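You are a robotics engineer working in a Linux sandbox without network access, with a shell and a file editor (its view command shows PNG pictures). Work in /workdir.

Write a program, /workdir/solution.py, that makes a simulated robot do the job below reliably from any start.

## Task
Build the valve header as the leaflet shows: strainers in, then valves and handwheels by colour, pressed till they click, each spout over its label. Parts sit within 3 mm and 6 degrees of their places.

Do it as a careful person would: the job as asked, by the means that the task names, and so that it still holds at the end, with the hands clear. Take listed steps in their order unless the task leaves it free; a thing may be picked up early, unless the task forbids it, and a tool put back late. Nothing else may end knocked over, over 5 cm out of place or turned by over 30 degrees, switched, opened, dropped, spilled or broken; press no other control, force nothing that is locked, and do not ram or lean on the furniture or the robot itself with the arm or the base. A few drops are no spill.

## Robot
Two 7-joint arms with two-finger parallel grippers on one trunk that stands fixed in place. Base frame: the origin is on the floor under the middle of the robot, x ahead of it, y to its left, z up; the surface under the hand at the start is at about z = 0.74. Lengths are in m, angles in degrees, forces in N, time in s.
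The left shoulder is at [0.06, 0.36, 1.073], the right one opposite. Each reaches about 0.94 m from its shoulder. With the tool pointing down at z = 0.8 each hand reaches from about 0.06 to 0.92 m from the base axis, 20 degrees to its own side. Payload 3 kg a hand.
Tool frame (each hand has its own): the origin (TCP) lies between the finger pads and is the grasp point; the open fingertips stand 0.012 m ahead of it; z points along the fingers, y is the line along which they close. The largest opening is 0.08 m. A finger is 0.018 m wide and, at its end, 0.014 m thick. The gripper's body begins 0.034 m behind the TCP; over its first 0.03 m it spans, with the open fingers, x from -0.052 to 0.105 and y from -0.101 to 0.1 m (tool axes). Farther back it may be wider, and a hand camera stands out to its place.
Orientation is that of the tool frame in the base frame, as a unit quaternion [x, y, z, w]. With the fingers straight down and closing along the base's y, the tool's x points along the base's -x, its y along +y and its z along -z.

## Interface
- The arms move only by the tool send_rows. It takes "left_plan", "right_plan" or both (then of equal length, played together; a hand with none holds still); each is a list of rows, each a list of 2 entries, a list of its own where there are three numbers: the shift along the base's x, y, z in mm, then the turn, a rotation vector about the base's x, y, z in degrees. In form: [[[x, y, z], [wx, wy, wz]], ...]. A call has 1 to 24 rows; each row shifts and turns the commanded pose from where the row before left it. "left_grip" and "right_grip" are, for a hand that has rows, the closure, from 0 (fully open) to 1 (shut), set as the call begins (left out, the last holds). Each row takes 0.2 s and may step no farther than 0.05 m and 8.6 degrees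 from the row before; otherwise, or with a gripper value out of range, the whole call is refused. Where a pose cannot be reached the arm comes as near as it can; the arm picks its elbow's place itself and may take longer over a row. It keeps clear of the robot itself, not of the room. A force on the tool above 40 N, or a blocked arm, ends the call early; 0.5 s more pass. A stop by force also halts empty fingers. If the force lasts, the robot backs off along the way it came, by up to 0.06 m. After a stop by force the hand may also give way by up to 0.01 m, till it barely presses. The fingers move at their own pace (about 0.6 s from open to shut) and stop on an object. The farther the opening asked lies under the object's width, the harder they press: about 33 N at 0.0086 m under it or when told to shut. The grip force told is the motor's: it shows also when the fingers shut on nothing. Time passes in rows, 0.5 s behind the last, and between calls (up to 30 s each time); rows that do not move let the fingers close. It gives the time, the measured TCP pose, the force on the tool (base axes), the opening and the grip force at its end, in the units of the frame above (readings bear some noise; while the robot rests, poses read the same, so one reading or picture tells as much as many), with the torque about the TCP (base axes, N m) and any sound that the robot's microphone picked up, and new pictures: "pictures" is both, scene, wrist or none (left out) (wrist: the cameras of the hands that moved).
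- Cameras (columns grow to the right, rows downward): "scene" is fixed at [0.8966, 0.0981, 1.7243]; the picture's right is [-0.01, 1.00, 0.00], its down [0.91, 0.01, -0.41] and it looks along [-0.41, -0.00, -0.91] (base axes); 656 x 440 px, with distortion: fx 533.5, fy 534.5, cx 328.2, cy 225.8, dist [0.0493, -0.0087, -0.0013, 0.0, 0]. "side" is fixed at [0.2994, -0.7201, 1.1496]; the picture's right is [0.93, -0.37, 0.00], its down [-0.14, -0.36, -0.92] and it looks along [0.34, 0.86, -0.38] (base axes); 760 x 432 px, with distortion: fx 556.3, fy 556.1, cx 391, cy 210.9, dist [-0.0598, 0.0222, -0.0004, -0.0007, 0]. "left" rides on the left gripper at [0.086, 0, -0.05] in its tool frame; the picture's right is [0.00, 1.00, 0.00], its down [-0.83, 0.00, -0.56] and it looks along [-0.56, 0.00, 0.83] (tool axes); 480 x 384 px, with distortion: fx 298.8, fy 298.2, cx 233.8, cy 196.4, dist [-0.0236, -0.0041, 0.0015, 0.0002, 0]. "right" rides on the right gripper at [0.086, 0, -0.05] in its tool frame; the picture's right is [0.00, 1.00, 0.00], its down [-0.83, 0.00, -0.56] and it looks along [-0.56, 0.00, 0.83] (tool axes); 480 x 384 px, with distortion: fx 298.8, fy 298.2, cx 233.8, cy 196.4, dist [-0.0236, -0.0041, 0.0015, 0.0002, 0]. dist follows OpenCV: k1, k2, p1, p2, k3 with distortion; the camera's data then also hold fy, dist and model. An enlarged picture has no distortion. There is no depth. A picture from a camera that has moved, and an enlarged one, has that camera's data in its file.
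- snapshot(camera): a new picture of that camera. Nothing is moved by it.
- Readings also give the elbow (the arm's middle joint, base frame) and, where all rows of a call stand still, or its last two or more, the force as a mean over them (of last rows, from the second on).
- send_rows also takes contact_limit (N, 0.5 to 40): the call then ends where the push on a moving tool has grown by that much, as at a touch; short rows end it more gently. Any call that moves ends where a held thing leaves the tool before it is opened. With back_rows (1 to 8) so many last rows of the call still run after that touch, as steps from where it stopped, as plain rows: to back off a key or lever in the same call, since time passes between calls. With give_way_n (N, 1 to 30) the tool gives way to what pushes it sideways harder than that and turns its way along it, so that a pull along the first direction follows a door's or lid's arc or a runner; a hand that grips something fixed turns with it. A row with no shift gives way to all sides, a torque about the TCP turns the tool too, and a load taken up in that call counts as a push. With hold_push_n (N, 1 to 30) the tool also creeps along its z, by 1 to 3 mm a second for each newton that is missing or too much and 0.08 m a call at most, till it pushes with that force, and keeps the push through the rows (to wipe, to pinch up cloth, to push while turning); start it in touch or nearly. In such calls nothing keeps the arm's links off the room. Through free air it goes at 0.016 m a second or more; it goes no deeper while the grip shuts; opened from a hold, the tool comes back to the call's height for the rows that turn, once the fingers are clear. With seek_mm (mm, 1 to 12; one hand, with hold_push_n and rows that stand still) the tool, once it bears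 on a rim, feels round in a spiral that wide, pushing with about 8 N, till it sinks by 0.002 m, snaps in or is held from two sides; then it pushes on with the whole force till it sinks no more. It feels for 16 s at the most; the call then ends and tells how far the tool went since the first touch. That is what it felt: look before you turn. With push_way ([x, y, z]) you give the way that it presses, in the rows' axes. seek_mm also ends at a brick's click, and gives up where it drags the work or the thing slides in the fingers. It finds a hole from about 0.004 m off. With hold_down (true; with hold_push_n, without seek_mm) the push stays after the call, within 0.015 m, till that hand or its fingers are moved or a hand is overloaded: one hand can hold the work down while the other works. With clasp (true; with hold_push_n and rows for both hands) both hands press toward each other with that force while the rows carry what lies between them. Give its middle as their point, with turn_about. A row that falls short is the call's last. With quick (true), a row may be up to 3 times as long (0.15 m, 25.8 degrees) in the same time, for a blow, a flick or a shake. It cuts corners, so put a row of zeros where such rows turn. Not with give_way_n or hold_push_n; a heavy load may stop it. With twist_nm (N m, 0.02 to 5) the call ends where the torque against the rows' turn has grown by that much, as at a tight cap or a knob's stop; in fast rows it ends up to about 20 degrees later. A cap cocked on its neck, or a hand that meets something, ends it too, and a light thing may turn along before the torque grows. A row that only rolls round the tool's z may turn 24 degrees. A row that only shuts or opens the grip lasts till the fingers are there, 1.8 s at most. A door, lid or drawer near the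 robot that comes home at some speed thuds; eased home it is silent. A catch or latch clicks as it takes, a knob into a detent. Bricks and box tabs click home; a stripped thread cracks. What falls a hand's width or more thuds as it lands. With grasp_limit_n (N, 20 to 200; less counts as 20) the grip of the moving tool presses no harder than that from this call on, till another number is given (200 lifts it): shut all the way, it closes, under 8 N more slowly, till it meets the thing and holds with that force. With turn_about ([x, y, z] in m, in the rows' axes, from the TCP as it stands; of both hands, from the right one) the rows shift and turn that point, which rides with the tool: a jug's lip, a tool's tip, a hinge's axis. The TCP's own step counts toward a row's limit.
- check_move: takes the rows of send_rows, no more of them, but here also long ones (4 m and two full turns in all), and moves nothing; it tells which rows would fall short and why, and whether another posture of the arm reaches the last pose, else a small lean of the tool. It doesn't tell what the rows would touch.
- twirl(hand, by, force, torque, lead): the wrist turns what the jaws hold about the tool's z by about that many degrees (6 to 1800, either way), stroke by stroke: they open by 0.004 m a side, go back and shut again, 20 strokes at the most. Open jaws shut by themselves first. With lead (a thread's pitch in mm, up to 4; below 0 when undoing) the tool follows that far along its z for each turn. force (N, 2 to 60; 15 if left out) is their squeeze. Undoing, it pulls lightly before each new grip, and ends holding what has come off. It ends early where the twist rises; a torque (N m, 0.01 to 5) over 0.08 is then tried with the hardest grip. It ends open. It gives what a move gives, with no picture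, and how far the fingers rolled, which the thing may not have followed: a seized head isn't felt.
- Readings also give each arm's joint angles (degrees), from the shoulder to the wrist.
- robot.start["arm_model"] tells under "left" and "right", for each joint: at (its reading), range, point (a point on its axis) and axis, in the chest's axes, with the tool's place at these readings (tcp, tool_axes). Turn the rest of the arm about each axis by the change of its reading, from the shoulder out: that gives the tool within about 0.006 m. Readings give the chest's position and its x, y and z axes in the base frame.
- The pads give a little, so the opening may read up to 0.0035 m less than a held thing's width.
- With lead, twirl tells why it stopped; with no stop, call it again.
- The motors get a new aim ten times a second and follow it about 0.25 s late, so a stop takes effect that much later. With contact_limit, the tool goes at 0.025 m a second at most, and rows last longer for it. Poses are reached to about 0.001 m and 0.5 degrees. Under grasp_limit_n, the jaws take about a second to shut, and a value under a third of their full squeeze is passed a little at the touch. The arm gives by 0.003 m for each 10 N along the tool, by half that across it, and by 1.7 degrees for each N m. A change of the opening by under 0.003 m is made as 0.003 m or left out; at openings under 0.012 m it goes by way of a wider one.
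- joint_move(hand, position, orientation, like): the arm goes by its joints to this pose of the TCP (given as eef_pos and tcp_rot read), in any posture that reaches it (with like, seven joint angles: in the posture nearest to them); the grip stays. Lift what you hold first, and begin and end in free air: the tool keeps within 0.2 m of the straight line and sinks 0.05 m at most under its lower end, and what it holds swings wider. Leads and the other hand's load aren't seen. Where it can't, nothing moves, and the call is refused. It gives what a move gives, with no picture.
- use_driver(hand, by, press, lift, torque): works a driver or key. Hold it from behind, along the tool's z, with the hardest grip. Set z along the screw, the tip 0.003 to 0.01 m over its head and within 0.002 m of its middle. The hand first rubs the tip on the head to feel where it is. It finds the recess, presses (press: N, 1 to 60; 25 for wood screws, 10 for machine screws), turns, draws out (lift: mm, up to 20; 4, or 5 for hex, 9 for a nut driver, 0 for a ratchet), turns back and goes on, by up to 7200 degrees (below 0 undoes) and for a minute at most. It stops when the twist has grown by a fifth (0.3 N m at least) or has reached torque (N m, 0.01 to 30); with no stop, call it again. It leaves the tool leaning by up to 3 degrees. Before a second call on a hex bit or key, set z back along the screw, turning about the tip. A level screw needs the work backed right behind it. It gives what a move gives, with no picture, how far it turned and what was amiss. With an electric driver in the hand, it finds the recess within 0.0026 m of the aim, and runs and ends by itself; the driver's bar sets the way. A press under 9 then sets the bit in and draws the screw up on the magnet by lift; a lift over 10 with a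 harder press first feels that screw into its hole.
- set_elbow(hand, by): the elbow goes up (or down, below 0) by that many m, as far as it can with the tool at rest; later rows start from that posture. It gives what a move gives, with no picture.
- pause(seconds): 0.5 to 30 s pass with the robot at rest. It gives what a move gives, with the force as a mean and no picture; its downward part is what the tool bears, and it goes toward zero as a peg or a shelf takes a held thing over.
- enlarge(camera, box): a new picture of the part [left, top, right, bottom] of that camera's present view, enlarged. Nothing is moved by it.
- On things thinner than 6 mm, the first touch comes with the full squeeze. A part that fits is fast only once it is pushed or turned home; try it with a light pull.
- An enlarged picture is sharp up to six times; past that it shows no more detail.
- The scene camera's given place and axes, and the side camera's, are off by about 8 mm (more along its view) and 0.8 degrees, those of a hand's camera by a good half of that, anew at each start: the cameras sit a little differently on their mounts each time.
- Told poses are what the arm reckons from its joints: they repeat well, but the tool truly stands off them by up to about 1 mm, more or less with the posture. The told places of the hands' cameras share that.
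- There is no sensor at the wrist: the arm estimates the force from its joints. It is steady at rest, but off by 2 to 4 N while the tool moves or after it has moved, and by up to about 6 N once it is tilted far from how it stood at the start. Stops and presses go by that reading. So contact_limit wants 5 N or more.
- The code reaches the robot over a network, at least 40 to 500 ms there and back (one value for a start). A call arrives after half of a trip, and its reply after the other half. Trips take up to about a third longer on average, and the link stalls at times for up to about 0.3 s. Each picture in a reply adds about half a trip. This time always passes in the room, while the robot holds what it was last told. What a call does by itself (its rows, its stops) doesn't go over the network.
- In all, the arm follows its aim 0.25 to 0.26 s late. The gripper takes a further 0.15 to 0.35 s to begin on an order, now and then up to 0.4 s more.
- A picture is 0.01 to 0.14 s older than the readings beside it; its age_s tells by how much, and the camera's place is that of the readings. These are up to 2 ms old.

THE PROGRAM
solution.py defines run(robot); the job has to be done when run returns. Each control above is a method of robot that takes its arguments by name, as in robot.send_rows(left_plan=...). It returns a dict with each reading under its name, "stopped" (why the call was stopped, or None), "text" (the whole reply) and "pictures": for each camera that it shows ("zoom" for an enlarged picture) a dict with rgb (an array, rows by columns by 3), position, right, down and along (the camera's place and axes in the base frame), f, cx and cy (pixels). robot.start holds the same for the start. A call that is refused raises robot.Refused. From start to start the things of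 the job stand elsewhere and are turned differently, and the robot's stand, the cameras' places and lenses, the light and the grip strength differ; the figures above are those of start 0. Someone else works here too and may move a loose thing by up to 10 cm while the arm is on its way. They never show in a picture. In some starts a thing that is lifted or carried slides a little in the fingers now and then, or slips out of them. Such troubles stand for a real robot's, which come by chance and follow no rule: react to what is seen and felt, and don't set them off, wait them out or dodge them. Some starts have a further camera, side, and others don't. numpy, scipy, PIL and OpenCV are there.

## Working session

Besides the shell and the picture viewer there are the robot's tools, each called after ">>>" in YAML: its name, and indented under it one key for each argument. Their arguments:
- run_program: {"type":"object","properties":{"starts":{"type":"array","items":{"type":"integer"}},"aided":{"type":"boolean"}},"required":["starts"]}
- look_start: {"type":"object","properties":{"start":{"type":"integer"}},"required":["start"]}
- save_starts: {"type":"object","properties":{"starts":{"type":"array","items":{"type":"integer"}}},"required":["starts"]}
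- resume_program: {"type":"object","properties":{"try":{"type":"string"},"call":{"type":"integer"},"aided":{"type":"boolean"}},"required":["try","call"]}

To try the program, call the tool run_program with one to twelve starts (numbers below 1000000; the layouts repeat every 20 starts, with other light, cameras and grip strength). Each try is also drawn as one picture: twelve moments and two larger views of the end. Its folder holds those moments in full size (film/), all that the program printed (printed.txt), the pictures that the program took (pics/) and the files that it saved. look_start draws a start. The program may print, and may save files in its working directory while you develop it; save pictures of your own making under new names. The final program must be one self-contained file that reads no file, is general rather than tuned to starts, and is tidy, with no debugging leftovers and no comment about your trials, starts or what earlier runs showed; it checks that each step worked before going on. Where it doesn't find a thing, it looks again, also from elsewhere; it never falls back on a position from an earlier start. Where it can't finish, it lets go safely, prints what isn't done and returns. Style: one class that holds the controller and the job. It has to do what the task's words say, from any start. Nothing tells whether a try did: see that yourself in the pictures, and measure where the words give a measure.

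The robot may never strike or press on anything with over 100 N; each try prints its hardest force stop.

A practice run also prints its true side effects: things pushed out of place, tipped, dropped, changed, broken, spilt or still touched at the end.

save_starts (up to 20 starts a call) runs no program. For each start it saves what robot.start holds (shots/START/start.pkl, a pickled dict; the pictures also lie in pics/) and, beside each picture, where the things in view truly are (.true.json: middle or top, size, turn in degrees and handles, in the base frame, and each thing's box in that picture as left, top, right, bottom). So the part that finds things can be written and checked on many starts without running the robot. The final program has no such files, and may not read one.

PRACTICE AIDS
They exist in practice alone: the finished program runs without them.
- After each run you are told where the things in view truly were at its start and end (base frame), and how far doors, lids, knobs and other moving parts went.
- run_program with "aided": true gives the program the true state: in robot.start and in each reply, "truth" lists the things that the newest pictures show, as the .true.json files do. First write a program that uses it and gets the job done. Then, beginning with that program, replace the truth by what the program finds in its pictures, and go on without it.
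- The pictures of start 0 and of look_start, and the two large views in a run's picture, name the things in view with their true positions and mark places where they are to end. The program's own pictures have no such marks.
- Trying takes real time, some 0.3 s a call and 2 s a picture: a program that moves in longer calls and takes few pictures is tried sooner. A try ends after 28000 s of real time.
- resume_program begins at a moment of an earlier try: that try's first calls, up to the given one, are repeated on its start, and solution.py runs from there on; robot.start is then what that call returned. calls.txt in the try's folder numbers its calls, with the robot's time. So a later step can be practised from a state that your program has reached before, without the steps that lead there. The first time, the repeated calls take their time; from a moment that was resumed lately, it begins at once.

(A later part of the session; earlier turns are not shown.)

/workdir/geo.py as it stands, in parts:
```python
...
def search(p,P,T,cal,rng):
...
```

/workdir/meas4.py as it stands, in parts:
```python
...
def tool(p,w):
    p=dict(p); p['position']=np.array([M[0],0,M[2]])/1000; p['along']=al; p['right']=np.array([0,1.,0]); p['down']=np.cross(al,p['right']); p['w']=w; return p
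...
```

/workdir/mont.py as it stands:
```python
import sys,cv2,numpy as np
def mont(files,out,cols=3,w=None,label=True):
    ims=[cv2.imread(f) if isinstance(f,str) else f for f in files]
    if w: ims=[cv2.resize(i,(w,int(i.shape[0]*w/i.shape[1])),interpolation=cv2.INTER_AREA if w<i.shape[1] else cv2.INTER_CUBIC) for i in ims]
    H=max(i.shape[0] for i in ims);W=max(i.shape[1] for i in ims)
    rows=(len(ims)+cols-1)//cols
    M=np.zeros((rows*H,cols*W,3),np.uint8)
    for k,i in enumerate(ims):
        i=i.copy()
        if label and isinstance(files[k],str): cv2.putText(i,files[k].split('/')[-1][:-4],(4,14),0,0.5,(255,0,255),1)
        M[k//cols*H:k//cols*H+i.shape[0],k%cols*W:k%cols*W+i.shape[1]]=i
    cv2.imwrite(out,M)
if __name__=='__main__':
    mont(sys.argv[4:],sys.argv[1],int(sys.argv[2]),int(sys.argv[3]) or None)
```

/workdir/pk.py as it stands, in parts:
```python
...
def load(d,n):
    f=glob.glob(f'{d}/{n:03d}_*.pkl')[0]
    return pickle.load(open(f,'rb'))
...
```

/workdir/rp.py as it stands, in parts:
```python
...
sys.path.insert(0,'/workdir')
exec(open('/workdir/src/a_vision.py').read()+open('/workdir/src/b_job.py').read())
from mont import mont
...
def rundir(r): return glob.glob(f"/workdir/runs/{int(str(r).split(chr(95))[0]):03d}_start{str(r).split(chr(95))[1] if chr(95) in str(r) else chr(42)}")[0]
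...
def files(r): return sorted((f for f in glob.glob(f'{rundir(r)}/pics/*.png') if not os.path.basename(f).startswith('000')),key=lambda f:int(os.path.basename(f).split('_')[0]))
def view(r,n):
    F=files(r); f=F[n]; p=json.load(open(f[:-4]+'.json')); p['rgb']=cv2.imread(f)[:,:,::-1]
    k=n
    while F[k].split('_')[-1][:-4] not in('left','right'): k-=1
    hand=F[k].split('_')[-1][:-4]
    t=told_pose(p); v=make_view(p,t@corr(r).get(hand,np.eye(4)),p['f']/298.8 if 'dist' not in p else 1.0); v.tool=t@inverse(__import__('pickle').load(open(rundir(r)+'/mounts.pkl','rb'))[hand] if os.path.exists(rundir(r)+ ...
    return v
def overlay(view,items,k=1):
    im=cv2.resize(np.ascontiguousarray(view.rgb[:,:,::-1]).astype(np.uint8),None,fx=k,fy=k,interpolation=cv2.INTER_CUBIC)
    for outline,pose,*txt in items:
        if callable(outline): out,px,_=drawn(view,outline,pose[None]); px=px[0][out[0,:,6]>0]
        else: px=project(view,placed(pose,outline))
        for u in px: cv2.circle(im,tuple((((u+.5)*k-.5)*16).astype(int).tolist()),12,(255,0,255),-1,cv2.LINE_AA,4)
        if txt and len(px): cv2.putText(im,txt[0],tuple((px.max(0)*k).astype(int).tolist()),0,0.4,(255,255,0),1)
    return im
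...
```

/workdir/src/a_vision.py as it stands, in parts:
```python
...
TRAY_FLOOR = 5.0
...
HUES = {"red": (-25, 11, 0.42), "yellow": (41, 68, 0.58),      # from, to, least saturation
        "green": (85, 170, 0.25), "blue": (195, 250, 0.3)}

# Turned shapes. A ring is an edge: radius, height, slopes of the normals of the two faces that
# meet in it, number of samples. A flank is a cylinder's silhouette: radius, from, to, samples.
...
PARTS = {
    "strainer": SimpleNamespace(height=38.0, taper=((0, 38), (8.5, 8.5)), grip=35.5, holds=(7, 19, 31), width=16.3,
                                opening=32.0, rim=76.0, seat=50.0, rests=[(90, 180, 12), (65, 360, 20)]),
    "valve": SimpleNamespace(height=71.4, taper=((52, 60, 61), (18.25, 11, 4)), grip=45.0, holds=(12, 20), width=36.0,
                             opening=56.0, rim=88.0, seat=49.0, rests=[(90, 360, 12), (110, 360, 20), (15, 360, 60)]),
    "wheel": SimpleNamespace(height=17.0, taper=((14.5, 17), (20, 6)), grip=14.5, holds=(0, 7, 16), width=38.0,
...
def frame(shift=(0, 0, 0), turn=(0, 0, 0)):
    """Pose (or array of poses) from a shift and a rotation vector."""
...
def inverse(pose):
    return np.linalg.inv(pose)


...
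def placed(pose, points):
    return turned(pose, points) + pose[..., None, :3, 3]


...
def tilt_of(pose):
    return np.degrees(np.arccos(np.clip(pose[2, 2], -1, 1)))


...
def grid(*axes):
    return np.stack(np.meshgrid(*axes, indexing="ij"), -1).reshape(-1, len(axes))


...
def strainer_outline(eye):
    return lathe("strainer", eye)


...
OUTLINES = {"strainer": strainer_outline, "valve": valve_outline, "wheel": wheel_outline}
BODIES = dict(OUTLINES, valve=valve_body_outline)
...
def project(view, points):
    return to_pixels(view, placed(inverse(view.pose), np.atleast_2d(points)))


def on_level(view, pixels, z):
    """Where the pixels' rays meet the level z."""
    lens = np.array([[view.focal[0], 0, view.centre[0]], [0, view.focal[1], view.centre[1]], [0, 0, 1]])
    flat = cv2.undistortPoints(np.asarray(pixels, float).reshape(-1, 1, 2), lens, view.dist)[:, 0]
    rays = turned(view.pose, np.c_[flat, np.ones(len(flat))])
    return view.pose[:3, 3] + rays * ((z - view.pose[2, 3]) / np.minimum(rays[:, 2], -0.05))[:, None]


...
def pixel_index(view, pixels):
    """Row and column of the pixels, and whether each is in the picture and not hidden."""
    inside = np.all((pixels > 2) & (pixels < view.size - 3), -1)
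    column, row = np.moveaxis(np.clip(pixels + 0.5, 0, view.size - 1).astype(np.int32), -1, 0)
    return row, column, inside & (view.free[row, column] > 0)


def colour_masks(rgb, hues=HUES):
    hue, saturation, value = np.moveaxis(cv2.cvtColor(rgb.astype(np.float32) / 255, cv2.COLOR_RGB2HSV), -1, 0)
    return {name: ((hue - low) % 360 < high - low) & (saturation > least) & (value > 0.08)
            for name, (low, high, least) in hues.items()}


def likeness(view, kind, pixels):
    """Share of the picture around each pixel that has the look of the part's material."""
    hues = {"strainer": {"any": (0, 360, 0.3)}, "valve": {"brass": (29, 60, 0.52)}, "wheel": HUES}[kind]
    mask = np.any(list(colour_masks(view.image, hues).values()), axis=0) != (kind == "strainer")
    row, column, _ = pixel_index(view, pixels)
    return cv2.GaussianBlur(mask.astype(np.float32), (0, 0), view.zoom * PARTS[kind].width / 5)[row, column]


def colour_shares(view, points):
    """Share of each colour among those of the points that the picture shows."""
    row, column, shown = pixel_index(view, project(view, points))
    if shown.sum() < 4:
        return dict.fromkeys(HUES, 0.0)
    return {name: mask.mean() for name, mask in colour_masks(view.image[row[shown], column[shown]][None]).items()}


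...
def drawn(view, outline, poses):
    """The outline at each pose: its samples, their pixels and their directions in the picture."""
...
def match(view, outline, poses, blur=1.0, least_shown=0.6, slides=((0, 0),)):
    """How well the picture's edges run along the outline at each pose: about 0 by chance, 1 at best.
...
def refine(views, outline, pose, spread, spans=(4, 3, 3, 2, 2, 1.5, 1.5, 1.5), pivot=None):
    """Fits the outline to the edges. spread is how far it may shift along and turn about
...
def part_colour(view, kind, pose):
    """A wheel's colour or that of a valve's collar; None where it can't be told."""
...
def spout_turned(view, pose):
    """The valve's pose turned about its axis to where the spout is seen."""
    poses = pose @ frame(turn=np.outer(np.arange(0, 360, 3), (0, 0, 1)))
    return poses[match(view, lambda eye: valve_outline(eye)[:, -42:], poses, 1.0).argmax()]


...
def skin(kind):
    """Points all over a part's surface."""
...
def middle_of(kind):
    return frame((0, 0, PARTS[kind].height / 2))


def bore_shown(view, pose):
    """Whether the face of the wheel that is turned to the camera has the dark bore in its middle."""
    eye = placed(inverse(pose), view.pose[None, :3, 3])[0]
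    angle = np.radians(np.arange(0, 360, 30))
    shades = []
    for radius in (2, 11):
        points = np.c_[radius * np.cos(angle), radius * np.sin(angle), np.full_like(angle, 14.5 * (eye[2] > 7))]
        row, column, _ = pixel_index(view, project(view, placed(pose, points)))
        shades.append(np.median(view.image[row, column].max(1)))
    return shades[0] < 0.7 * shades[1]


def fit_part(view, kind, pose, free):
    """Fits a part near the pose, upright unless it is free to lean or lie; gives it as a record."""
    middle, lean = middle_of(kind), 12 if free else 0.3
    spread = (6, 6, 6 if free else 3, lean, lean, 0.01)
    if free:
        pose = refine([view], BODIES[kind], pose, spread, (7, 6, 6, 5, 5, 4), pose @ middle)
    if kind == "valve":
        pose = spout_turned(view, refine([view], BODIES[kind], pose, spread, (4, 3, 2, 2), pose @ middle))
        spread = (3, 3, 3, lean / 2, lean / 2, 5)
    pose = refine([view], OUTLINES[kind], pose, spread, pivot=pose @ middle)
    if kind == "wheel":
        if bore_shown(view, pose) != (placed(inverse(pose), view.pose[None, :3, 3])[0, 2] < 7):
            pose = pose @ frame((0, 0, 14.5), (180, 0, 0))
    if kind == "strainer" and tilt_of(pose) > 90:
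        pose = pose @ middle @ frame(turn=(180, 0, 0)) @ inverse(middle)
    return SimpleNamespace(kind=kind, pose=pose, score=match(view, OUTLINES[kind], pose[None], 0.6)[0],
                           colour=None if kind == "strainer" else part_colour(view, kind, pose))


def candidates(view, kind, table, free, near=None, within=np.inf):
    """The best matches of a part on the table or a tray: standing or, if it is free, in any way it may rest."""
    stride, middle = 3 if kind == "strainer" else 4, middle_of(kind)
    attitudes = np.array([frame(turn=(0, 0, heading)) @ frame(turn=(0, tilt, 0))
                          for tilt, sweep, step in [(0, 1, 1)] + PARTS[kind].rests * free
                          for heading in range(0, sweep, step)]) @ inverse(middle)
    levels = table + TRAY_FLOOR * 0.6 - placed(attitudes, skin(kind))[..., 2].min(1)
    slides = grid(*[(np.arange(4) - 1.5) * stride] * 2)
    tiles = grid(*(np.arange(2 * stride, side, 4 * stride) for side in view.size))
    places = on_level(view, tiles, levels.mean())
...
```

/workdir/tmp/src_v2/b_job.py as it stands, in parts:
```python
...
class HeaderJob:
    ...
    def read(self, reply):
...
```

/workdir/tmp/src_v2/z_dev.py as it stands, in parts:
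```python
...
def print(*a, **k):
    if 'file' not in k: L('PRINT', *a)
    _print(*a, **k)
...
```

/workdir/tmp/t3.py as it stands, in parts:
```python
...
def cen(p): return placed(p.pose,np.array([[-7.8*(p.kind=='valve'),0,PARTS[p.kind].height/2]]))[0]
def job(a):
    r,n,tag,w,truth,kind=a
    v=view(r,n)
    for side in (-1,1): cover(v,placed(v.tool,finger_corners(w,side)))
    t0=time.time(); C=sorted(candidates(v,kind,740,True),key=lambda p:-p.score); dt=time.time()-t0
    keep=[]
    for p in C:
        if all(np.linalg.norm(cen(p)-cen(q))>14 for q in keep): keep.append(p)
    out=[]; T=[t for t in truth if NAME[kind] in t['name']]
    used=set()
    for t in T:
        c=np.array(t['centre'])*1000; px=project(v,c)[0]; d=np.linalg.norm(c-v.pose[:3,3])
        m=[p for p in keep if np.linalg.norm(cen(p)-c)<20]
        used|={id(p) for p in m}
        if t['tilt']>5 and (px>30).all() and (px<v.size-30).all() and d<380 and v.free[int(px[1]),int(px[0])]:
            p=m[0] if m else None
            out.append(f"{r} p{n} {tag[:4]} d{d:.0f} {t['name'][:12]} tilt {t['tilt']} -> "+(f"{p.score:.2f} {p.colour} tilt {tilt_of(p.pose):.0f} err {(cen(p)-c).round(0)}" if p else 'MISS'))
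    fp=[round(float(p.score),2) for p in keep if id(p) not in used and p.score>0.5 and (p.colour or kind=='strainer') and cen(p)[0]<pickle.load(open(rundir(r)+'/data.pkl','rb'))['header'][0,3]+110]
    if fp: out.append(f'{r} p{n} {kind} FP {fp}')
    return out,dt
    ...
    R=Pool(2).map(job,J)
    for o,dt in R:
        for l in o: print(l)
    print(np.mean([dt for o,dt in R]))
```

View /workdir/tmp/a.jpg

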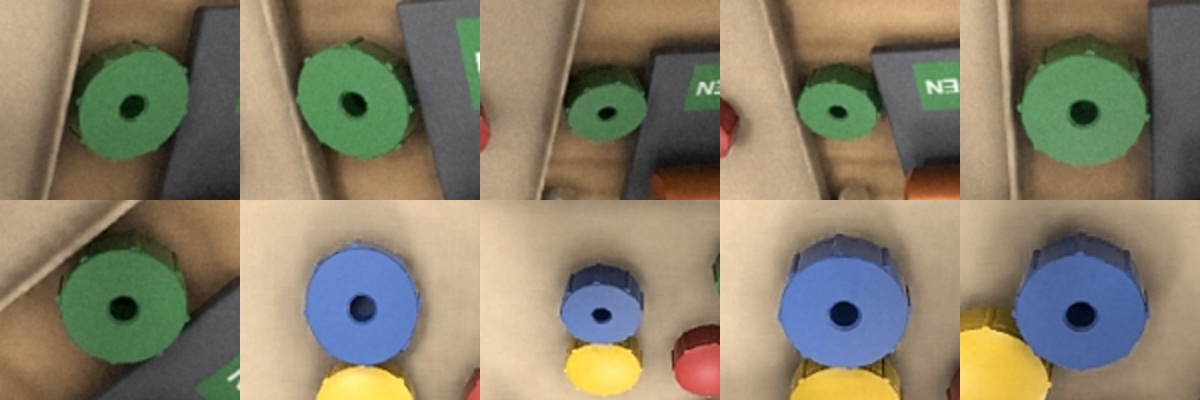

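```bash
cd /workdir && python3 - <<'E'
s=open('src/a_vision.py').read()
a=s.index('def bore_shown')
s=s[:a]+'''def bore_shown(view, pose):
    """Whether the face of the wheel that is turned to the camera has the dark bore in its middle."""
    eye = placed(inverse(pose), view.pose[None, :3, 3])[0]
    radius, angle = grid((2, 8), np.radians(np.arange(0, 360, 30))).T
    points = np.c_[radius * np.cos(angle), radius * np.sin(angle), np.full_like(angle, 14.5 * (eye[2] > 7))]
    row, column, _ = pixel_index(view, project(view, placed(pose, points)))
    middle, around = view.image[row, column].max(1).reshape(2, -1)
    return np.median(middle) < 0.65 * np.percentile(around, 10)


def upended(kind, pose):
    """The pose with the part's ends changed round."""
    middle = frame((0, 0, 7.25)) if kind == "wheel" else middle_of(kind)
    return pose @ middle @ frame(turn=(180, 0, 0)) @ inverse(middle)


def fit_part(view, kind, pose, free):
    """Fits a part near the pose, upright unless it is free to lean or lie; gives it as a record."""
    middle, lean = middle_of(kind), 12 if free else 0.3
    spread = (6, 6, 6 if free else 3, lean, lean, 0.01)
    if free:
        pose = refine([view], BODIES[kind], pose, spread, (6, 5, 5, 4), pose @ middle)
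    if kind == "valve":
        pose = spout_turned(view, refine([view], BODIES[kind], pose, spread, (4, 3, 2, 2), pose @ middle))
        spread = (3, 3, 3, lean / 2, lean / 2, 5)
    pose = refine([view], OUTLINES[kind], pose, spread, pivot=pose @ middle)
    foot_shown = placed(inverse(pose), view.pose[None, :3, 3])[0, 2] < 7
    if kind == "wheel" and bore_shown(view, pose) != foot_shown or kind == "strainer" and tilt_of(pose) > 90:
        pose = upended(kind, pose)
    return SimpleNamespace(kind=kind, pose=pose, score=match(view, OUTLINES[kind], pose[None], 0.6)[0],
                           colour=None if kind == "strainer" else part_colour(view, kind, pose))


def settled(view, kind, pose, free):
    """The best match among the poses close around this one."""
    sway = (-12, -6, 0, 6, 12) if free else (0,)
    middle, steps = pose @ middle_of(kind), np.arange(-3, 3.1, 0.75)
    sight = (middle[:3, 3] - view.pose[:3, 3]) / (middle[2, 3] - view.pose[2, 3])
    for _ in range(1 + free):
        shifts = grid(steps, steps, (-4, 0, 4, 8) if free else (-3, 2, 8))
        poses = frame(shifts * (1, 1, 0) + shifts[:, 2:] * sight) @ pose
        pose = poses[match(view, BODIES[kind], poses, 1.0).argmax()]
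        poses = pose @ middle_of(kind) @ frame(turn=grid(sway, sway, (0,))) @ inverse(middle_of(kind))
        pose = poses[match(view, BODIES[kind], poses, 1.0).argmax()]
    return pose


def candidates(view, kind, table, free, where):
    """The best matches of a part on the table or a tray: standing or, if it is free, in any way it may rest.
    where tells which of the places given to it are to be searched."""
    stride = 3 if kind == "strainer" else 4
    attitudes = np.array([frame(turn=(0, 0, heading)) @ frame(turn=(0, tilt, 0))
                          for tilt, sweep, step in [(0, 1, 1)] + PARTS[kind].rests * free
                          for heading in range(0, sweep, step)]) @ inverse(middle_of(kind))
    levels = table + TRAY_FLOOR * 0.6 - placed(attitudes, skin(kind))[..., 2].min(1)
    slides = grid(*[(np.arange(4) - 1.5) * stride] * 2)
    tiles = grid(*(np.arange(2 * stride, side, 4 * stride) for side in view.size))
    places = on_level(view, tiles, levels.mean())
    weights = likeness(view, kind, tiles[:, None] + slides)
    near = np.linalg.norm(places - view.pose[:3, 3], axis=1) < 1.3 * view.focal[0]
    wanted = where(places) & near & (weights.max(1) > 0.5)
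    if not wanted.any():
        return []
    tiles, pixels = tiles[wanted], (tiles[wanted, None] + slides).reshape(-1, 2)
    poses = np.concatenate([frame(on_level(view, tiles, level)) @ turn for turn, level in zip(attitudes, levels)])
    scores = match(view, BODIES[kind], poses, stride / 2.5, slides=slides).reshape(len(attitudes), -1)
    scores *= weights[wanted].ravel()
    found = []
    while len(found) < 8 * (1 + free) and scores.max() > 0.15:
        way, spot = np.unravel_index(scores.argmax(), scores.shape)
        alike = np.abs(attitudes[:, :3, 2] @ attitudes[way, :3, 2] - 1) < 0.06
        scores[np.ix_(alike, np.linalg.norm(pixels - pixels[spot], axis=1) < 5 * stride)] = 0
        scores[:, np.linalg.norm(pixels - pixels[spot], axis=1) < 5 * stride] *= 0.85
        pose = frame(on_level(view, pixels[spot], levels[way])[0]) @ attitudes[way]
        found.append(fit_part(view, kind, settled(view, kind, pose, free), free))
    return sorted(found, key=lambda part: -part.score)
'''
a=s.index('def likeness'); b=s.index('def colour_shares')
s=s[:a]+'''def likeness(view, kind, pixels):
    """How far the picture around each pixel has the colour of the part's material, from 0 to 1."""
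    if kind == "strainer":
        return np.ones(pixels.shape[:-1])
    mask = np.any(list(colour_masks(view.image, BRASS if kind == "valve" else HUES).values()), axis=0)
    row, column, _ = pixel_index(view, pixels)
    return np.minimum(cv2.GaussianBlur(mask.astype(np.float32), (0, 0), 7)[row, column] / 0.6, 1)


'''+s[b:]
s=s.replace('''"blue": (195, 250, 0.3)}
''','''"blue": (195, 250, 0.3)}
BRASS = {"brass": (29, 60, 0.52)}
''')
s=s.replace("alike = np.abs(attitudes[:, :3, 2] @ attitudes[way, :3, 2] - 1) < 0.06","alike = attitudes[:, :3, 2] @ attitudes[way, :3, 2] > 0.94")
open('src/a_vision.py','w').write(s)
t=open('tmp/t3.py').read()
t=t.replace("C=sorted(candidates(v,kind,740,True),key=lambda p:-p.score)","C=candidates(v,kind,740,True,where)")
t=t.replace("    t0=time.time(); C=","""    H=pickle.load(open(rundir(r)+'/data.pkl','rb'))['header']
    def where(P):
        x,y,_=placed(inverse(H),P).T
        return ~((P[:,0]-H[0,3]>115)&(abs(y)<250)|(abs(x)<15)&(abs(y)<150))
    t0=time.time(); C=""")
t=t.replace("p.score>0.5 and","p.score>0.55 and -8<placed(p.pose,skin(kind))[:,2].min()-740<18 and")
t=t.replace("""    for o,dt in R:
        for l in o: print(l)""","""    O=[l for o,dt in R for l in o]
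    def good(l):
        m=re.search(r'tilt (\\d+) -> (\\S+) \\S+ tilt (\\d+) err \\[(.*)\\]',l)
        return m and float(m[2])>0.4 and abs(int(m[1])-int(m[3]))<10 and np.linalg.norm([float(x) for x in m[4].split()])<5
    print('good',sum(bool(good(l)) for l in O),np.round(sorted(float(l.split('-> ')[1][:4]) for l in O if good(l)),2))
    for l in O:
        if not good(l): print(l)""")
open('tmp/t3.py','w').write(t)
E
OMP_NUM_THREADS=1 timeout 570 python3 tmp/t3.py strainer 2>&1 | cut -c1-200 | tail -70
```

```text
15_5 p57 look d283 mesh straine tilt 90 -> MISS
15_5 p57 strainer FP [0.69, 0.68]
15_5 p58 look d305 mesh straine tilt 90 -> MISS
15_5 p58 strainer FP [0.7, 0.67]
15_5 p60 look d346 mesh straine tilt 90 -> MISS
15_5 p61 look d365 mesh straine tilt 90 -> MISS
15_5 p61 strainer FP [0.64, 0.57, 0.55]
15_5 p62 strainer FP [0.63, 0.59]
15_5 p63 strainer FP [0.58, 0.57, 0.56]
15_5 p64 mesh d185 mesh straine tilt 90 -> MISS
15_5 p67 mesh d348 mesh straine tilt 90 -> MISS
15_5 p67 strainer FP [0.64]
15_5 p68 mesh d211 mesh straine tilt 90 -> MISS
15_5 p71 mesh d206 mesh straine tilt 90 -> 0.35 None tilt 63 err [ 1. -9.  5.]
15_5 p71 strainer FP [0.75, 0.68]
15_7 p51 look d262 mesh straine tilt 69 -> 0.45 None tilt 45 err [-12.   2. -15.]
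15_7 p51 strainer FP [0.58, 0.57, 0.55]
15_7 p52 look d275 mesh straine tilt 69 -> MISS
15_7 p52 strainer FP [0.76, 0.72, 0.62]
15_7 p53 strainer FP [0.77]
15_7 p54 strainer FP [0.58]
15_7 p55 look d359 mesh straine tilt 69 -> MISS
15_7 p56 look d368 mesh straine tilt 69 -> MISS
15_7 p56 strainer FP [0.64, 0.6]
15_7 p57 strainer FP [0.62, 0.62, 0.6]
15_7 p58 strainer FP [0.55]
15_7 p59 mesh d181 mesh straine tilt 69 -> MISS
15_7 p59 strainer FP [0.56]
15_7 p62 mesh d176 mesh straine tilt 69 -> 0.40 None tilt 63 err [ -0. -10.  -1.]
15_9 p60 look d285 mesh straine tilt 90 -> 0.42 None tilt 65 err [-9. -4. 10.]
15_9 p61 look d288 mesh straine tilt 90 -> 0.47 None tilt 58 err [-12.   6.  10.]
15_9 p61 look d272 mesh straine tilt 90 -> MISS
15_9 p61 strainer FP [0.67, 0.66, 0.65]
15_9 p62 look d318 mesh straine tilt 90 -> MISS
15_9 p62 strainer FP [0.65, 0.59, 0.56]
15_9 p63 strainer FP [0.68]
15_9 p64 strainer FP [0.61]
15_9 p65 look d376 mesh straine tilt 90 -> 0.15 None tilt 53 err [-0. 11.  7.]
15_9 p65 strainer FP [0.57, 0.56]
15_9 p66 strainer FP [0.62, 0.59]
15_9 p67 strainer FP [0.61, 0.58]
15_9 p68 mesh d193 mesh straine tilt 90 -> 0.62 None tilt 67 err [ 0. -1.  6.]
15_9 p71 mesh d189 mesh straine tilt 90 -> 0.54 None tilt 66 err [-0. -4.  5.]
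15_9 p71 mesh d276 mesh straine tilt 90 -> 0.28 None tilt 56 err [-3.  9. -1.]
15_9 p71 strainer FP [0.59]
15_9 p72 mesh d193 mesh straine tilt 90 -> MISS
15_9 p75 mesh d188 mesh straine tilt 90 -> 0.34 None tilt 73 err [ 2.  2. -5.]
15_9 p75 strainer FP [0.66, 0.56]
15_12 p52 look d266 mesh straine tilt 90 -> 0.48 None tilt 69 err [-2.  2.  2.]
15_12 p52 look d323 mesh straine tilt 90 -> 0.70 None tilt 31 err [-11. -15.   4.]
15_12 p53 look d299 mesh straine tilt 90 -> MISS
15_12 p53 look d271 mesh straine tilt 90 -> MISS
15_12 p53 strainer FP [0.73]
15_12 p54 strainer FP [0.68, 0.62]
15_12 p56 look d365 mesh straine tilt 90 -> MISS
15_12 p57 look d374 mesh straine tilt 90 -> MISS
15_12 p57 strainer FP [0.66, 0.62]
15_12 p58 strainer FP [0.55]
15_12 p59 strainer FP [0.63]
15_12 p60 mesh d188 mesh straine tilt 90 -> 0.40 None tilt 90 err [-0.  1. -0.]
15_12 p60 mesh d229 mesh straine tilt 90 -> 0.41 None tilt 74 err [-5. -6.  4.]
15_12 p60 strainer FP [0.69]
15_12 p63 mesh d184 mesh straine tilt 90 -> 0.52 None tilt 66 err [-2. -7.  4.]
15_12 p63 mesh d260 mesh straine tilt 90 -> MISS
15_12 p63 strainer FP [0.7]
15_12 p64 mesh d193 mesh straine tilt 90 -> MISS
15_12 p64 strainer FP [0.68]
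15_12 p67 mesh d190 mesh straine tilt 90 -> 0.51 None tilt 53 err [-2. -5.  4.]
15_12 p67 strainer FP [0.6]
8.899870132698732
```

```bash
cd /workdir && cat > tmp/t8.py <<'E'
exec(open('rp.py').read().split("if __name__")[0])
import pickle
ims=[]
for s,n in ((12,60),(12,64),(9,72),(5,68),(9,68),(5,64)):
    r=f'15_{s}'; D=pickle.load(open(rundir(r)+'/data.pkl','rb')); v=view(r,n)
    T=[t for t in D['truth'] if 'strainer' in t['name'] and t['tilt']>5]
    t=min(T,key=lambda t:np.linalg.norm(np.array(t['centre'][:2])*1000-v.tool[:2,3])); c=np.array(t['centre'])*1000
    P=np.array([frame(c)@frame(turn=(0,0,h))@frame(turn=(0,90,0))@inverse(middle_of('strainer')) for h in range(0,360,2)])
    sc=match(v,strainer_outline,P,1.0); p=P[sc.argmax()]
    out,px,al=drawn(v,strainer_outline,p[None]); 
    print(s,n,sc.max().round(2),v.noise, out[0,:,6].sum(), len(out[0]), match(v,lambda e:strainer_outline(e)[:,:54],p[None],1.0),match(v,lambda e:strainer_outline(e)[:,54:162],p[None],1.0),match(v,lambda e:strainer_outline(e)[:,162:],p[None],1.0))
    im=overlay(v,[(strainer_outline,p)],4); u=(project(v,c)[0]*4).astype(int); ims.append(im[u[1]-170:u[1]+170,u[0]-200:u[0]+200])
mont(ims,'tmp/a.jpg',3)
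E
python3 tmp/t8.py
```

```text
12 60 0.3 2.088665246963501 98.0 182 [0.25] [0.41] [0.08]
12 64 0.26 2.0419182777404785 98.0 182 [0.18] [0.35] [0.12]
9 72 0.29 2.3293044567108154 98.0 182 [0.34] [0.32] [0.17]
5 68 0.21 2.5481584072113037 110.0 182 [0.4] [0.01] [0.4]
9 68 0.57 2.1584932804107666 110.0 182 [0.56] [0.5] [0.78]
5 64 0.39 1.660022497177124 98.0 182 [0.33] [0.53] [0.11]
```

View /workdir/tmp/a.jpg

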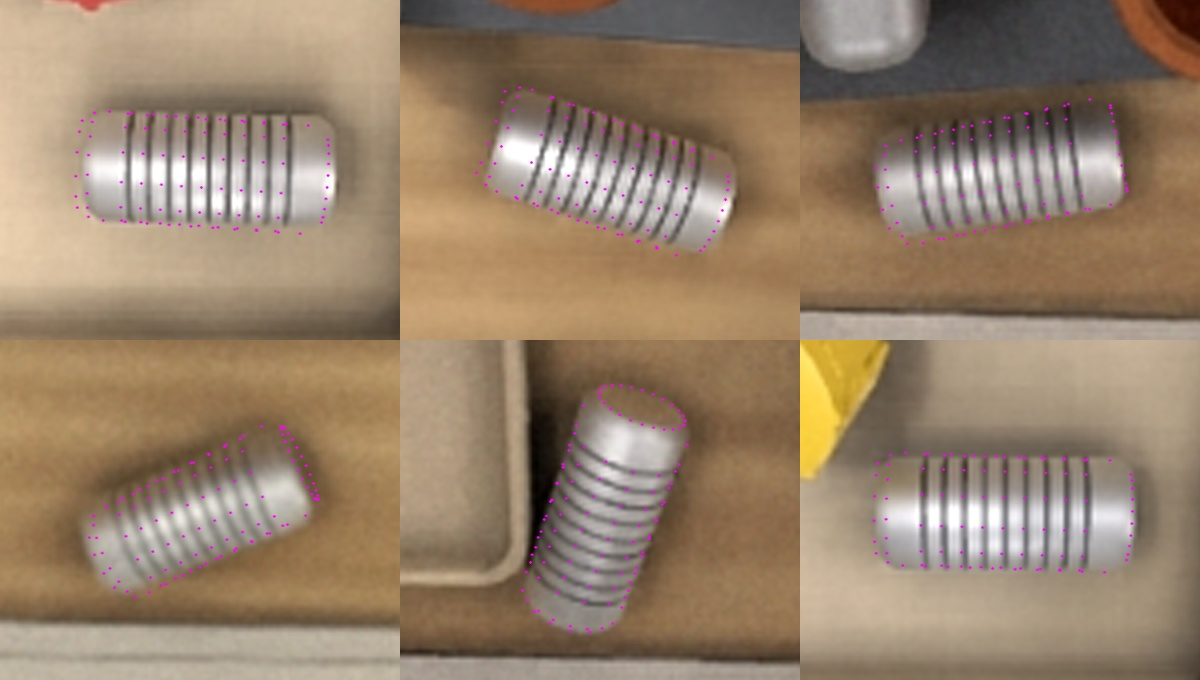

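```bash
cd /workdir && cat > tmp/t8.py <<'E'
exec(open('rp.py').read().split("if __name__")[0])
import pickle
ims=[]
for s,n in ((12,60),(5,68),(5,57),(9,61),(7,52),(7,59)):
    r=f'15_{s}'; v=view(r,n)
    g=np.log(v.image.mean(2)+20); 
    lines=np.abs(cv2.GaussianBlur(g,(0,0),1.2)-g)
    n0=np.median(lines)
    m=cv2.medianBlur(np.clip(cv2.GaussianBlur(lines,(0,0),1.0)/n0*32,0,255).astype(np.uint8),13)
    ims+=[np.ascontiguousarray(v.rgb[:,:,::-1]),cv2.cvtColor(m,cv2.COLOR_GRAY2BGR)]
mont(ims,'tmp/a.jpg',4,360)
E
python3 tmp/t8.py
```

```text
(no output)
```

View /workdir/tmp/a.jpg

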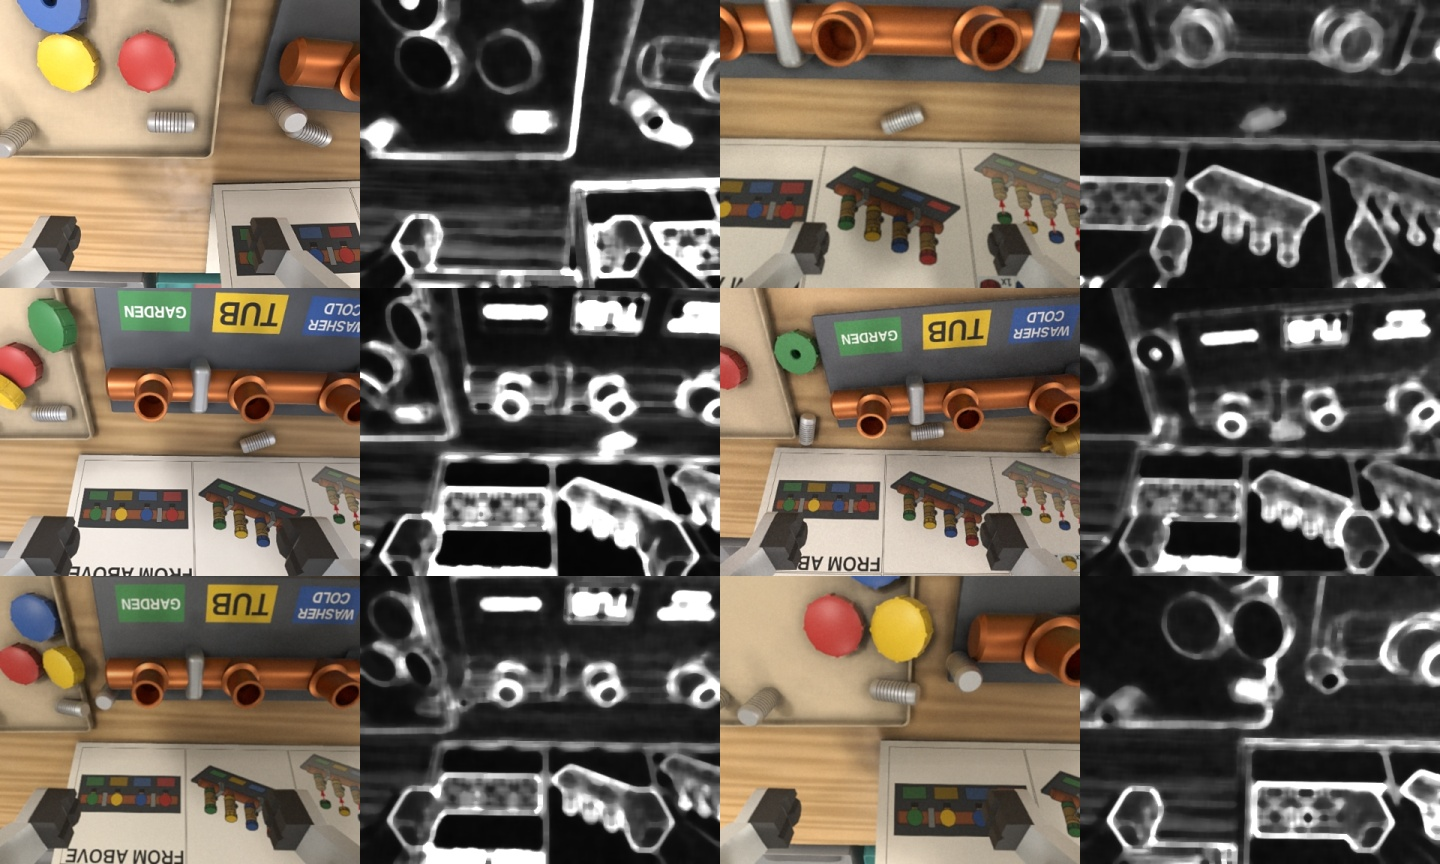

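```bash
cd /workdir && python3 - <<'E'
s=open('src/a_vision.py').read()
a=s.index('def likeness'); b=s.index('def colour_shares')
s=s[:a]+'''def likeness(view, kind, pixels):
    """How far the picture around each pixel looks like the part's material, from 0 to 1:
    coloured for a wheel, brass for a valve, pale and finely lined for a strainer."""
    mask = np.any(list(colour_masks(view.image, MATERIALS[kind]).values()), axis=0)
    if kind == "strainer":
        shade = np.log(view.image.mean(2) + 20)
        lines = cv2.GaussianBlur(np.abs(shade - cv2.GaussianBlur(shade, (0, 0), 1.2)), (0, 0), 1)
        mask = ~mask & (lines > 2 * np.median(lines))
    row, column, _ = pixel_index(view, pixels)
    share = cv2.GaussianBlur(mask.astype(np.float32), (0, 0), 5 if kind == "strainer" else 7)[row, column]
    return share ** 2 if kind == "strainer" else np.minimum(share / 0.6, 1)


'''+s[b:]
s=s.replace('BRASS = {"brass": (29, 60, 0.52)}\n','MATERIALS = {"strainer": {"not steel": (0, 360, 0.45)}, "valve": {"brass": (29, 60, 0.52)}, "wheel": HUES}\n')
s=s.replace("(weights.max(1) > 0.5)","(weights.max(1) > 0.3)").replace("scores.max() > 0.15","scores.max() > 0.1")
open('src/a_vision.py','w').write(s)
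E
sed -i 's/and d<380/and d<300/; s/float(m\[2\])>0.4/float(m[2])>0.3/' tmp/t3.py
OMP_NUM_THREADS=1 timeout 570 python3 tmp/t3.py strainer 2>&1 | cut -c1-200 | tail -70
```

```text
good 7 [0.32 0.37 0.4  0.43 0.45 0.45 0.47]
15_0 p48 look d286 mesh straine tilt 90 -> 0.49 None tilt 29 err [-16.  -0.   4.]
15_0 p49 strainer FP [0.61]
15_0 p53 strainer FP [0.57]
15_0 p55 mesh d193 mesh straine tilt 90 -> 0.61 None tilt 69 err [ 5.  1. -1.]
15_0 p58 mesh d188 mesh straine tilt 90 -> 0.66 None tilt 67 err [ 2. -2.  4.]
15_3 p49 look d266 mesh straine tilt 90 -> 0.65 None tilt 39 err [ 8. -3. 12.]
15_3 p49 look d267 mesh straine tilt 90 -> 0.49 None tilt 68 err [2. 2. 2.]
15_3 p50 look d254 mesh straine tilt 90 -> 0.34 None tilt 69 err [-8. -5. 13.]
15_3 p50 look d227 mesh straine tilt 90 -> 0.49 None tilt 25 err [ 5. 13.  1.]
15_3 p53 strainer FP [0.61]
15_3 p55 strainer FP [0.65]
15_3 p56 strainer FP [0.57]
15_3 p57 mesh d189 mesh straine tilt 90 -> 0.52 None tilt 21 err [-13.  -1.  11.]
15_3 p57 mesh d174 mesh straine tilt 90 -> 0.55 None tilt 71 err [ 1.  3. -1.]
15_3 p60 mesh d185 mesh straine tilt 90 -> 0.58 None tilt 27 err [-15.  -5.  10.]
15_3 p60 mesh d186 mesh straine tilt 90 -> 0.62 None tilt 51 err [ 0.  0. -3.]
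15_3 p61 mesh d203 mesh straine tilt 90 -> 0.47 None tilt 70 err [ 3.  1. -1.]
15_3 p61 mesh d180 mesh straine tilt 90 -> 0.48 None tilt 69 err [-1.  2.  3.]
15_3 p64 mesh d185 mesh straine tilt 90 -> 0.45 None tilt 42 err [-0.  0. -9.]
15_3 p64 mesh d176 mesh straine tilt 90 -> 0.59 None tilt 22 err [ -7. -12.  10.]
15_5 p56 look d250 mesh straine tilt 90 -> 0.44 None tilt 71 err [-2.  0.  5.]
15_5 p57 look d275 mesh straine tilt 90 -> 0.35 None tilt 58 err [-4. -2.  7.]
15_5 p57 look d283 mesh straine tilt 90 -> 0.48 None tilt 67 err [-6. -3.  9.]
15_5 p61 strainer FP [0.63]
15_5 p64 mesh d185 mesh straine tilt 90 -> 0.42 None tilt 81 err [ 2. 11. -5.]
15_5 p68 mesh d211 mesh straine tilt 90 -> 0.35 None tilt 43 err [  0. -14.   9.]
15_5 p71 mesh d206 mesh straine tilt 90 -> 0.40 None tilt 70 err [-1.  0.  1.]
15_7 p51 look d262 mesh straine tilt 69 -> 0.39 None tilt 82 err [-1.  1.  0.]
15_7 p52 look d275 mesh straine tilt 69 -> MISS
15_7 p53 strainer FP [0.56]
15_7 p62 strainer FP [0.58]
15_9 p60 look d285 mesh straine tilt 90 -> 0.59 None tilt 44 err [15. -2. -1.]
15_9 p61 look d288 mesh straine tilt 90 -> 0.47 None tilt 58 err [-12.   6.  10.]
15_9 p61 look d272 mesh straine tilt 90 -> 0.31 None tilt 70 err [-11.  -1.  13.]
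15_9 p68 mesh d193 mesh straine tilt 90 -> 0.65 None tilt 54 err [-6.  1.  3.]
15_9 p71 mesh d189 mesh straine tilt 90 -> 0.54 None tilt 66 err [-0. -4.  5.]
15_9 p71 mesh d276 mesh straine tilt 90 -> 0.34 None tilt 64 err [-1.  0. 15.]
15_12 p52 look d266 mesh straine tilt 90 -> 0.48 None tilt 69 err [-2.  2.  2.]
15_12 p53 look d271 mesh straine tilt 90 -> 0.30 None tilt 66 err [-1.  3.  3.]
15_12 p53 strainer FP [0.57]
15_12 p60 mesh d188 mesh straine tilt 90 -> 0.48 None tilt 16 err [-4. 14.  0.]
15_12 p60 mesh d229 mesh straine tilt 90 -> 0.41 None tilt 74 err [-5. -6.  4.]
15_12 p63 mesh d184 mesh straine tilt 90 -> 0.52 None tilt 66 err [-2. -7.  4.]
15_12 p63 mesh d260 mesh straine tilt 90 -> 0.45 None tilt 21 err [ -4. -12.   4.]
15_12 p67 mesh d190 mesh straine tilt 90 -> 0.51 None tilt 53 err [-2. -5.  4.]
2.635351934853722
```

```bash
cd /workdir && python3 - <<'E'
s=open('src/a_vision.py').read()
s=s.replace("rests=[(90, 180, 12), (65, 360, 20)]","rests=[(90, 180, 10)]")
s=s.replace('''    middle, lean = middle_of(kind), 12 if free else 0.3
    spread = (6, 6, 6 if free else 3, lean, lean, 0.01)
''','''    middle, (swing, lean) = middle_of(kind), leeway(kind, free) + 0.1
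    spread = (6, 6, 6 if free else 3, swing, lean, 0.01)
''')
s=s.replace("spread = (3, 3, 3, lean / 2, lean / 2, 5)","spread = (3, 3, 3, swing / 2, lean / 2, 5)")
s=s.replace('''def fit_part(''','''def leeway(kind, free):
    """How far a part may be turned about its x and y from the way it was taken to rest."""
    return np.array([12.0, 0.0 if kind == "strainer" else 12.0]) * free


def fit_part(''')
s=s.replace('''    sway = (-12, -6, 0, 6, 12) if free else (0,)
''','''    turns = np.unique(grid(*np.outer(leeway(kind, free), np.linspace(-1, 1, 5)), (0,)), axis=0)
''').replace("frame(turn=grid(sway, sway, (0,)))","frame(turn=turns)")
s=s.replace('''                          for tilt, sweep, step in [(0, 1, 1)] + PARTS[kind].rests * free
''','''                          for tilt, sweep, step in (PARTS[kind].rests if free else [(0, 1, 1)])
''')
s=s.replace("weights = likeness(view, kind, tiles[:, None] + slides)","weights = likeness(view, kind, tiles[:, None] + slides) if free else np.ones((len(tiles), len(slides)))")
open('src/a_vision.py','w').write(s)
t=open('tmp/t3.py').read()
t=t.replace("""            p=m[0] if m else None
""","""            p=m[0] if m else None; zs=''
            if p and tag!='lookout' and n+2<len(files(r)) and 'zoom' in files(r)[n+2] and 'zoom' not in files(r)[n+1] and np.linalg.norm(c[:2]-v.tool[:2,3])<5:
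                q=fit_part(view(r,n+2),kind,p.pose,True); out.append(f"   Z {r} p{n} tilt {t['tilt']} was {p.score:.2f} now {q.score:.2f} {q.colour} tilt {tilt_of(q.pose):.0f} err {(cen(q)-c).round(0)}")
""")
open('tmp/t3.py','w').write(t)
E
OMP_NUM_THREADS=1 timeout 570 python3 tmp/t3.py strainer 2>&1 | cut -c1-200 | tail -70
```

```text
good 23 [0.31 0.32 0.33 0.34 0.34 0.35 0.36 0.38 0.38 0.4  0.4  0.41 0.42 0.43 0.44 0.45 0.46 0.48 0.48 0.5  0.53 0.55 0.62]
15_0 p48 look d286 mesh straine tilt 90 -> 0.30 None tilt 90 err [ 9.  2. -2.]
   Z 15_0 p55 tilt 90 was 0.53 now 0.80 None tilt 90 err [ 0.  0. -0.]
15_3 p49 look d266 mesh straine tilt 90 -> 0.27 None tilt 90 err [ 0.  0. -1.]
15_3 p49 look d267 mesh straine tilt 90 -> 0.42 None tilt 90 err [  7.  13. -10.]
15_3 p50 look d254 mesh straine tilt 90 -> 0.22 None tilt 90 err [-15.   7.   9.]
15_3 p50 look d227 mesh straine tilt 90 -> 0.21 None tilt 90 err [13.  8.  0.]
   Z 15_3 p57 tilt 90 was 0.31 now 0.72 None tilt 90 err [-0.  0. -0.]
15_3 p61 mesh d203 mesh straine tilt 90 -> 0.30 None tilt 90 err [-5.  2.  6.]
   Z 15_3 p61 tilt 90 was 0.33 now 0.68 None tilt 90 err [-0.  0. -0.]
15_5 p57 look d275 mesh straine tilt 90 -> 0.37 None tilt 90 err [  5. -10.  -7.]
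15_5 p57 look d283 mesh straine tilt 90 -> 0.27 None tilt 90 err [ 1. -0.  0.]
   Z 15_5 p64 tilt 90 was 0.42 now 0.49 None tilt 90 err [  6.  10. -13.]
15_5 p64 mesh d185 mesh straine tilt 90 -> 0.42 None tilt 90 err [  6.  10. -15.]
   Z 15_5 p68 tilt 90 was 0.20 now 0.34 None tilt 90 err [-5.  1. 14.]
15_5 p68 mesh d211 mesh straine tilt 90 -> 0.20 None tilt 90 err [-6.  1. 14.]
15_5 p71 mesh d206 mesh straine tilt 90 -> 0.29 None tilt 90 err [-0. -1.  0.]
15_7 p51 look d262 mesh straine tilt 69 -> 0.29 None tilt 90 err [ 0.  1. -2.]
15_7 p52 look d275 mesh straine tilt 69 -> 0.30 None tilt 90 err [-12.  10.   2.]
   Z 15_7 p59 tilt 69 was 0.22 now 0.28 None tilt 90 err [  8.  -9. -17.]
15_7 p59 mesh d181 mesh straine tilt 69 -> 0.22 None tilt 90 err [  7.  -9. -16.]
15_7 p62 mesh d176 mesh straine tilt 69 -> 0.25 None tilt 90 err [-2.  7.  9.]
15_9 p61 look d272 mesh straine tilt 90 -> 0.19 None tilt 90 err [ -1. -12.   4.]
   Z 15_9 p68 tilt 90 was 0.55 now 0.73 None tilt 90 err [-0.  0.  0.]
15_9 p71 mesh d276 mesh straine tilt 90 -> 0.26 None tilt 90 err [-8. 13. -3.]
   Z 15_9 p72 tilt 90 was 0.32 now 0.58 None tilt 90 err [-1. -0. -1.]
15_12 p53 look d271 mesh straine tilt 90 -> 0.18 None tilt 90 err [ 3. 13. -3.]
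   Z 15_12 p60 tilt 90 was 0.40 now 0.61 None tilt 90 err [-0.  1. -1.]
15_12 p60 mesh d229 mesh straine tilt 90 -> 0.39 None tilt 90 err [-7. -5.  9.]
15_12 p63 mesh d260 mesh straine tilt 90 -> 0.29 None tilt 90 err [ 1.  3. -3.]
   Z 15_12 p64 tilt 90 was 0.38 now 0.65 None tilt 90 err [-0.  1.  0.]
1.5599288379444796
```

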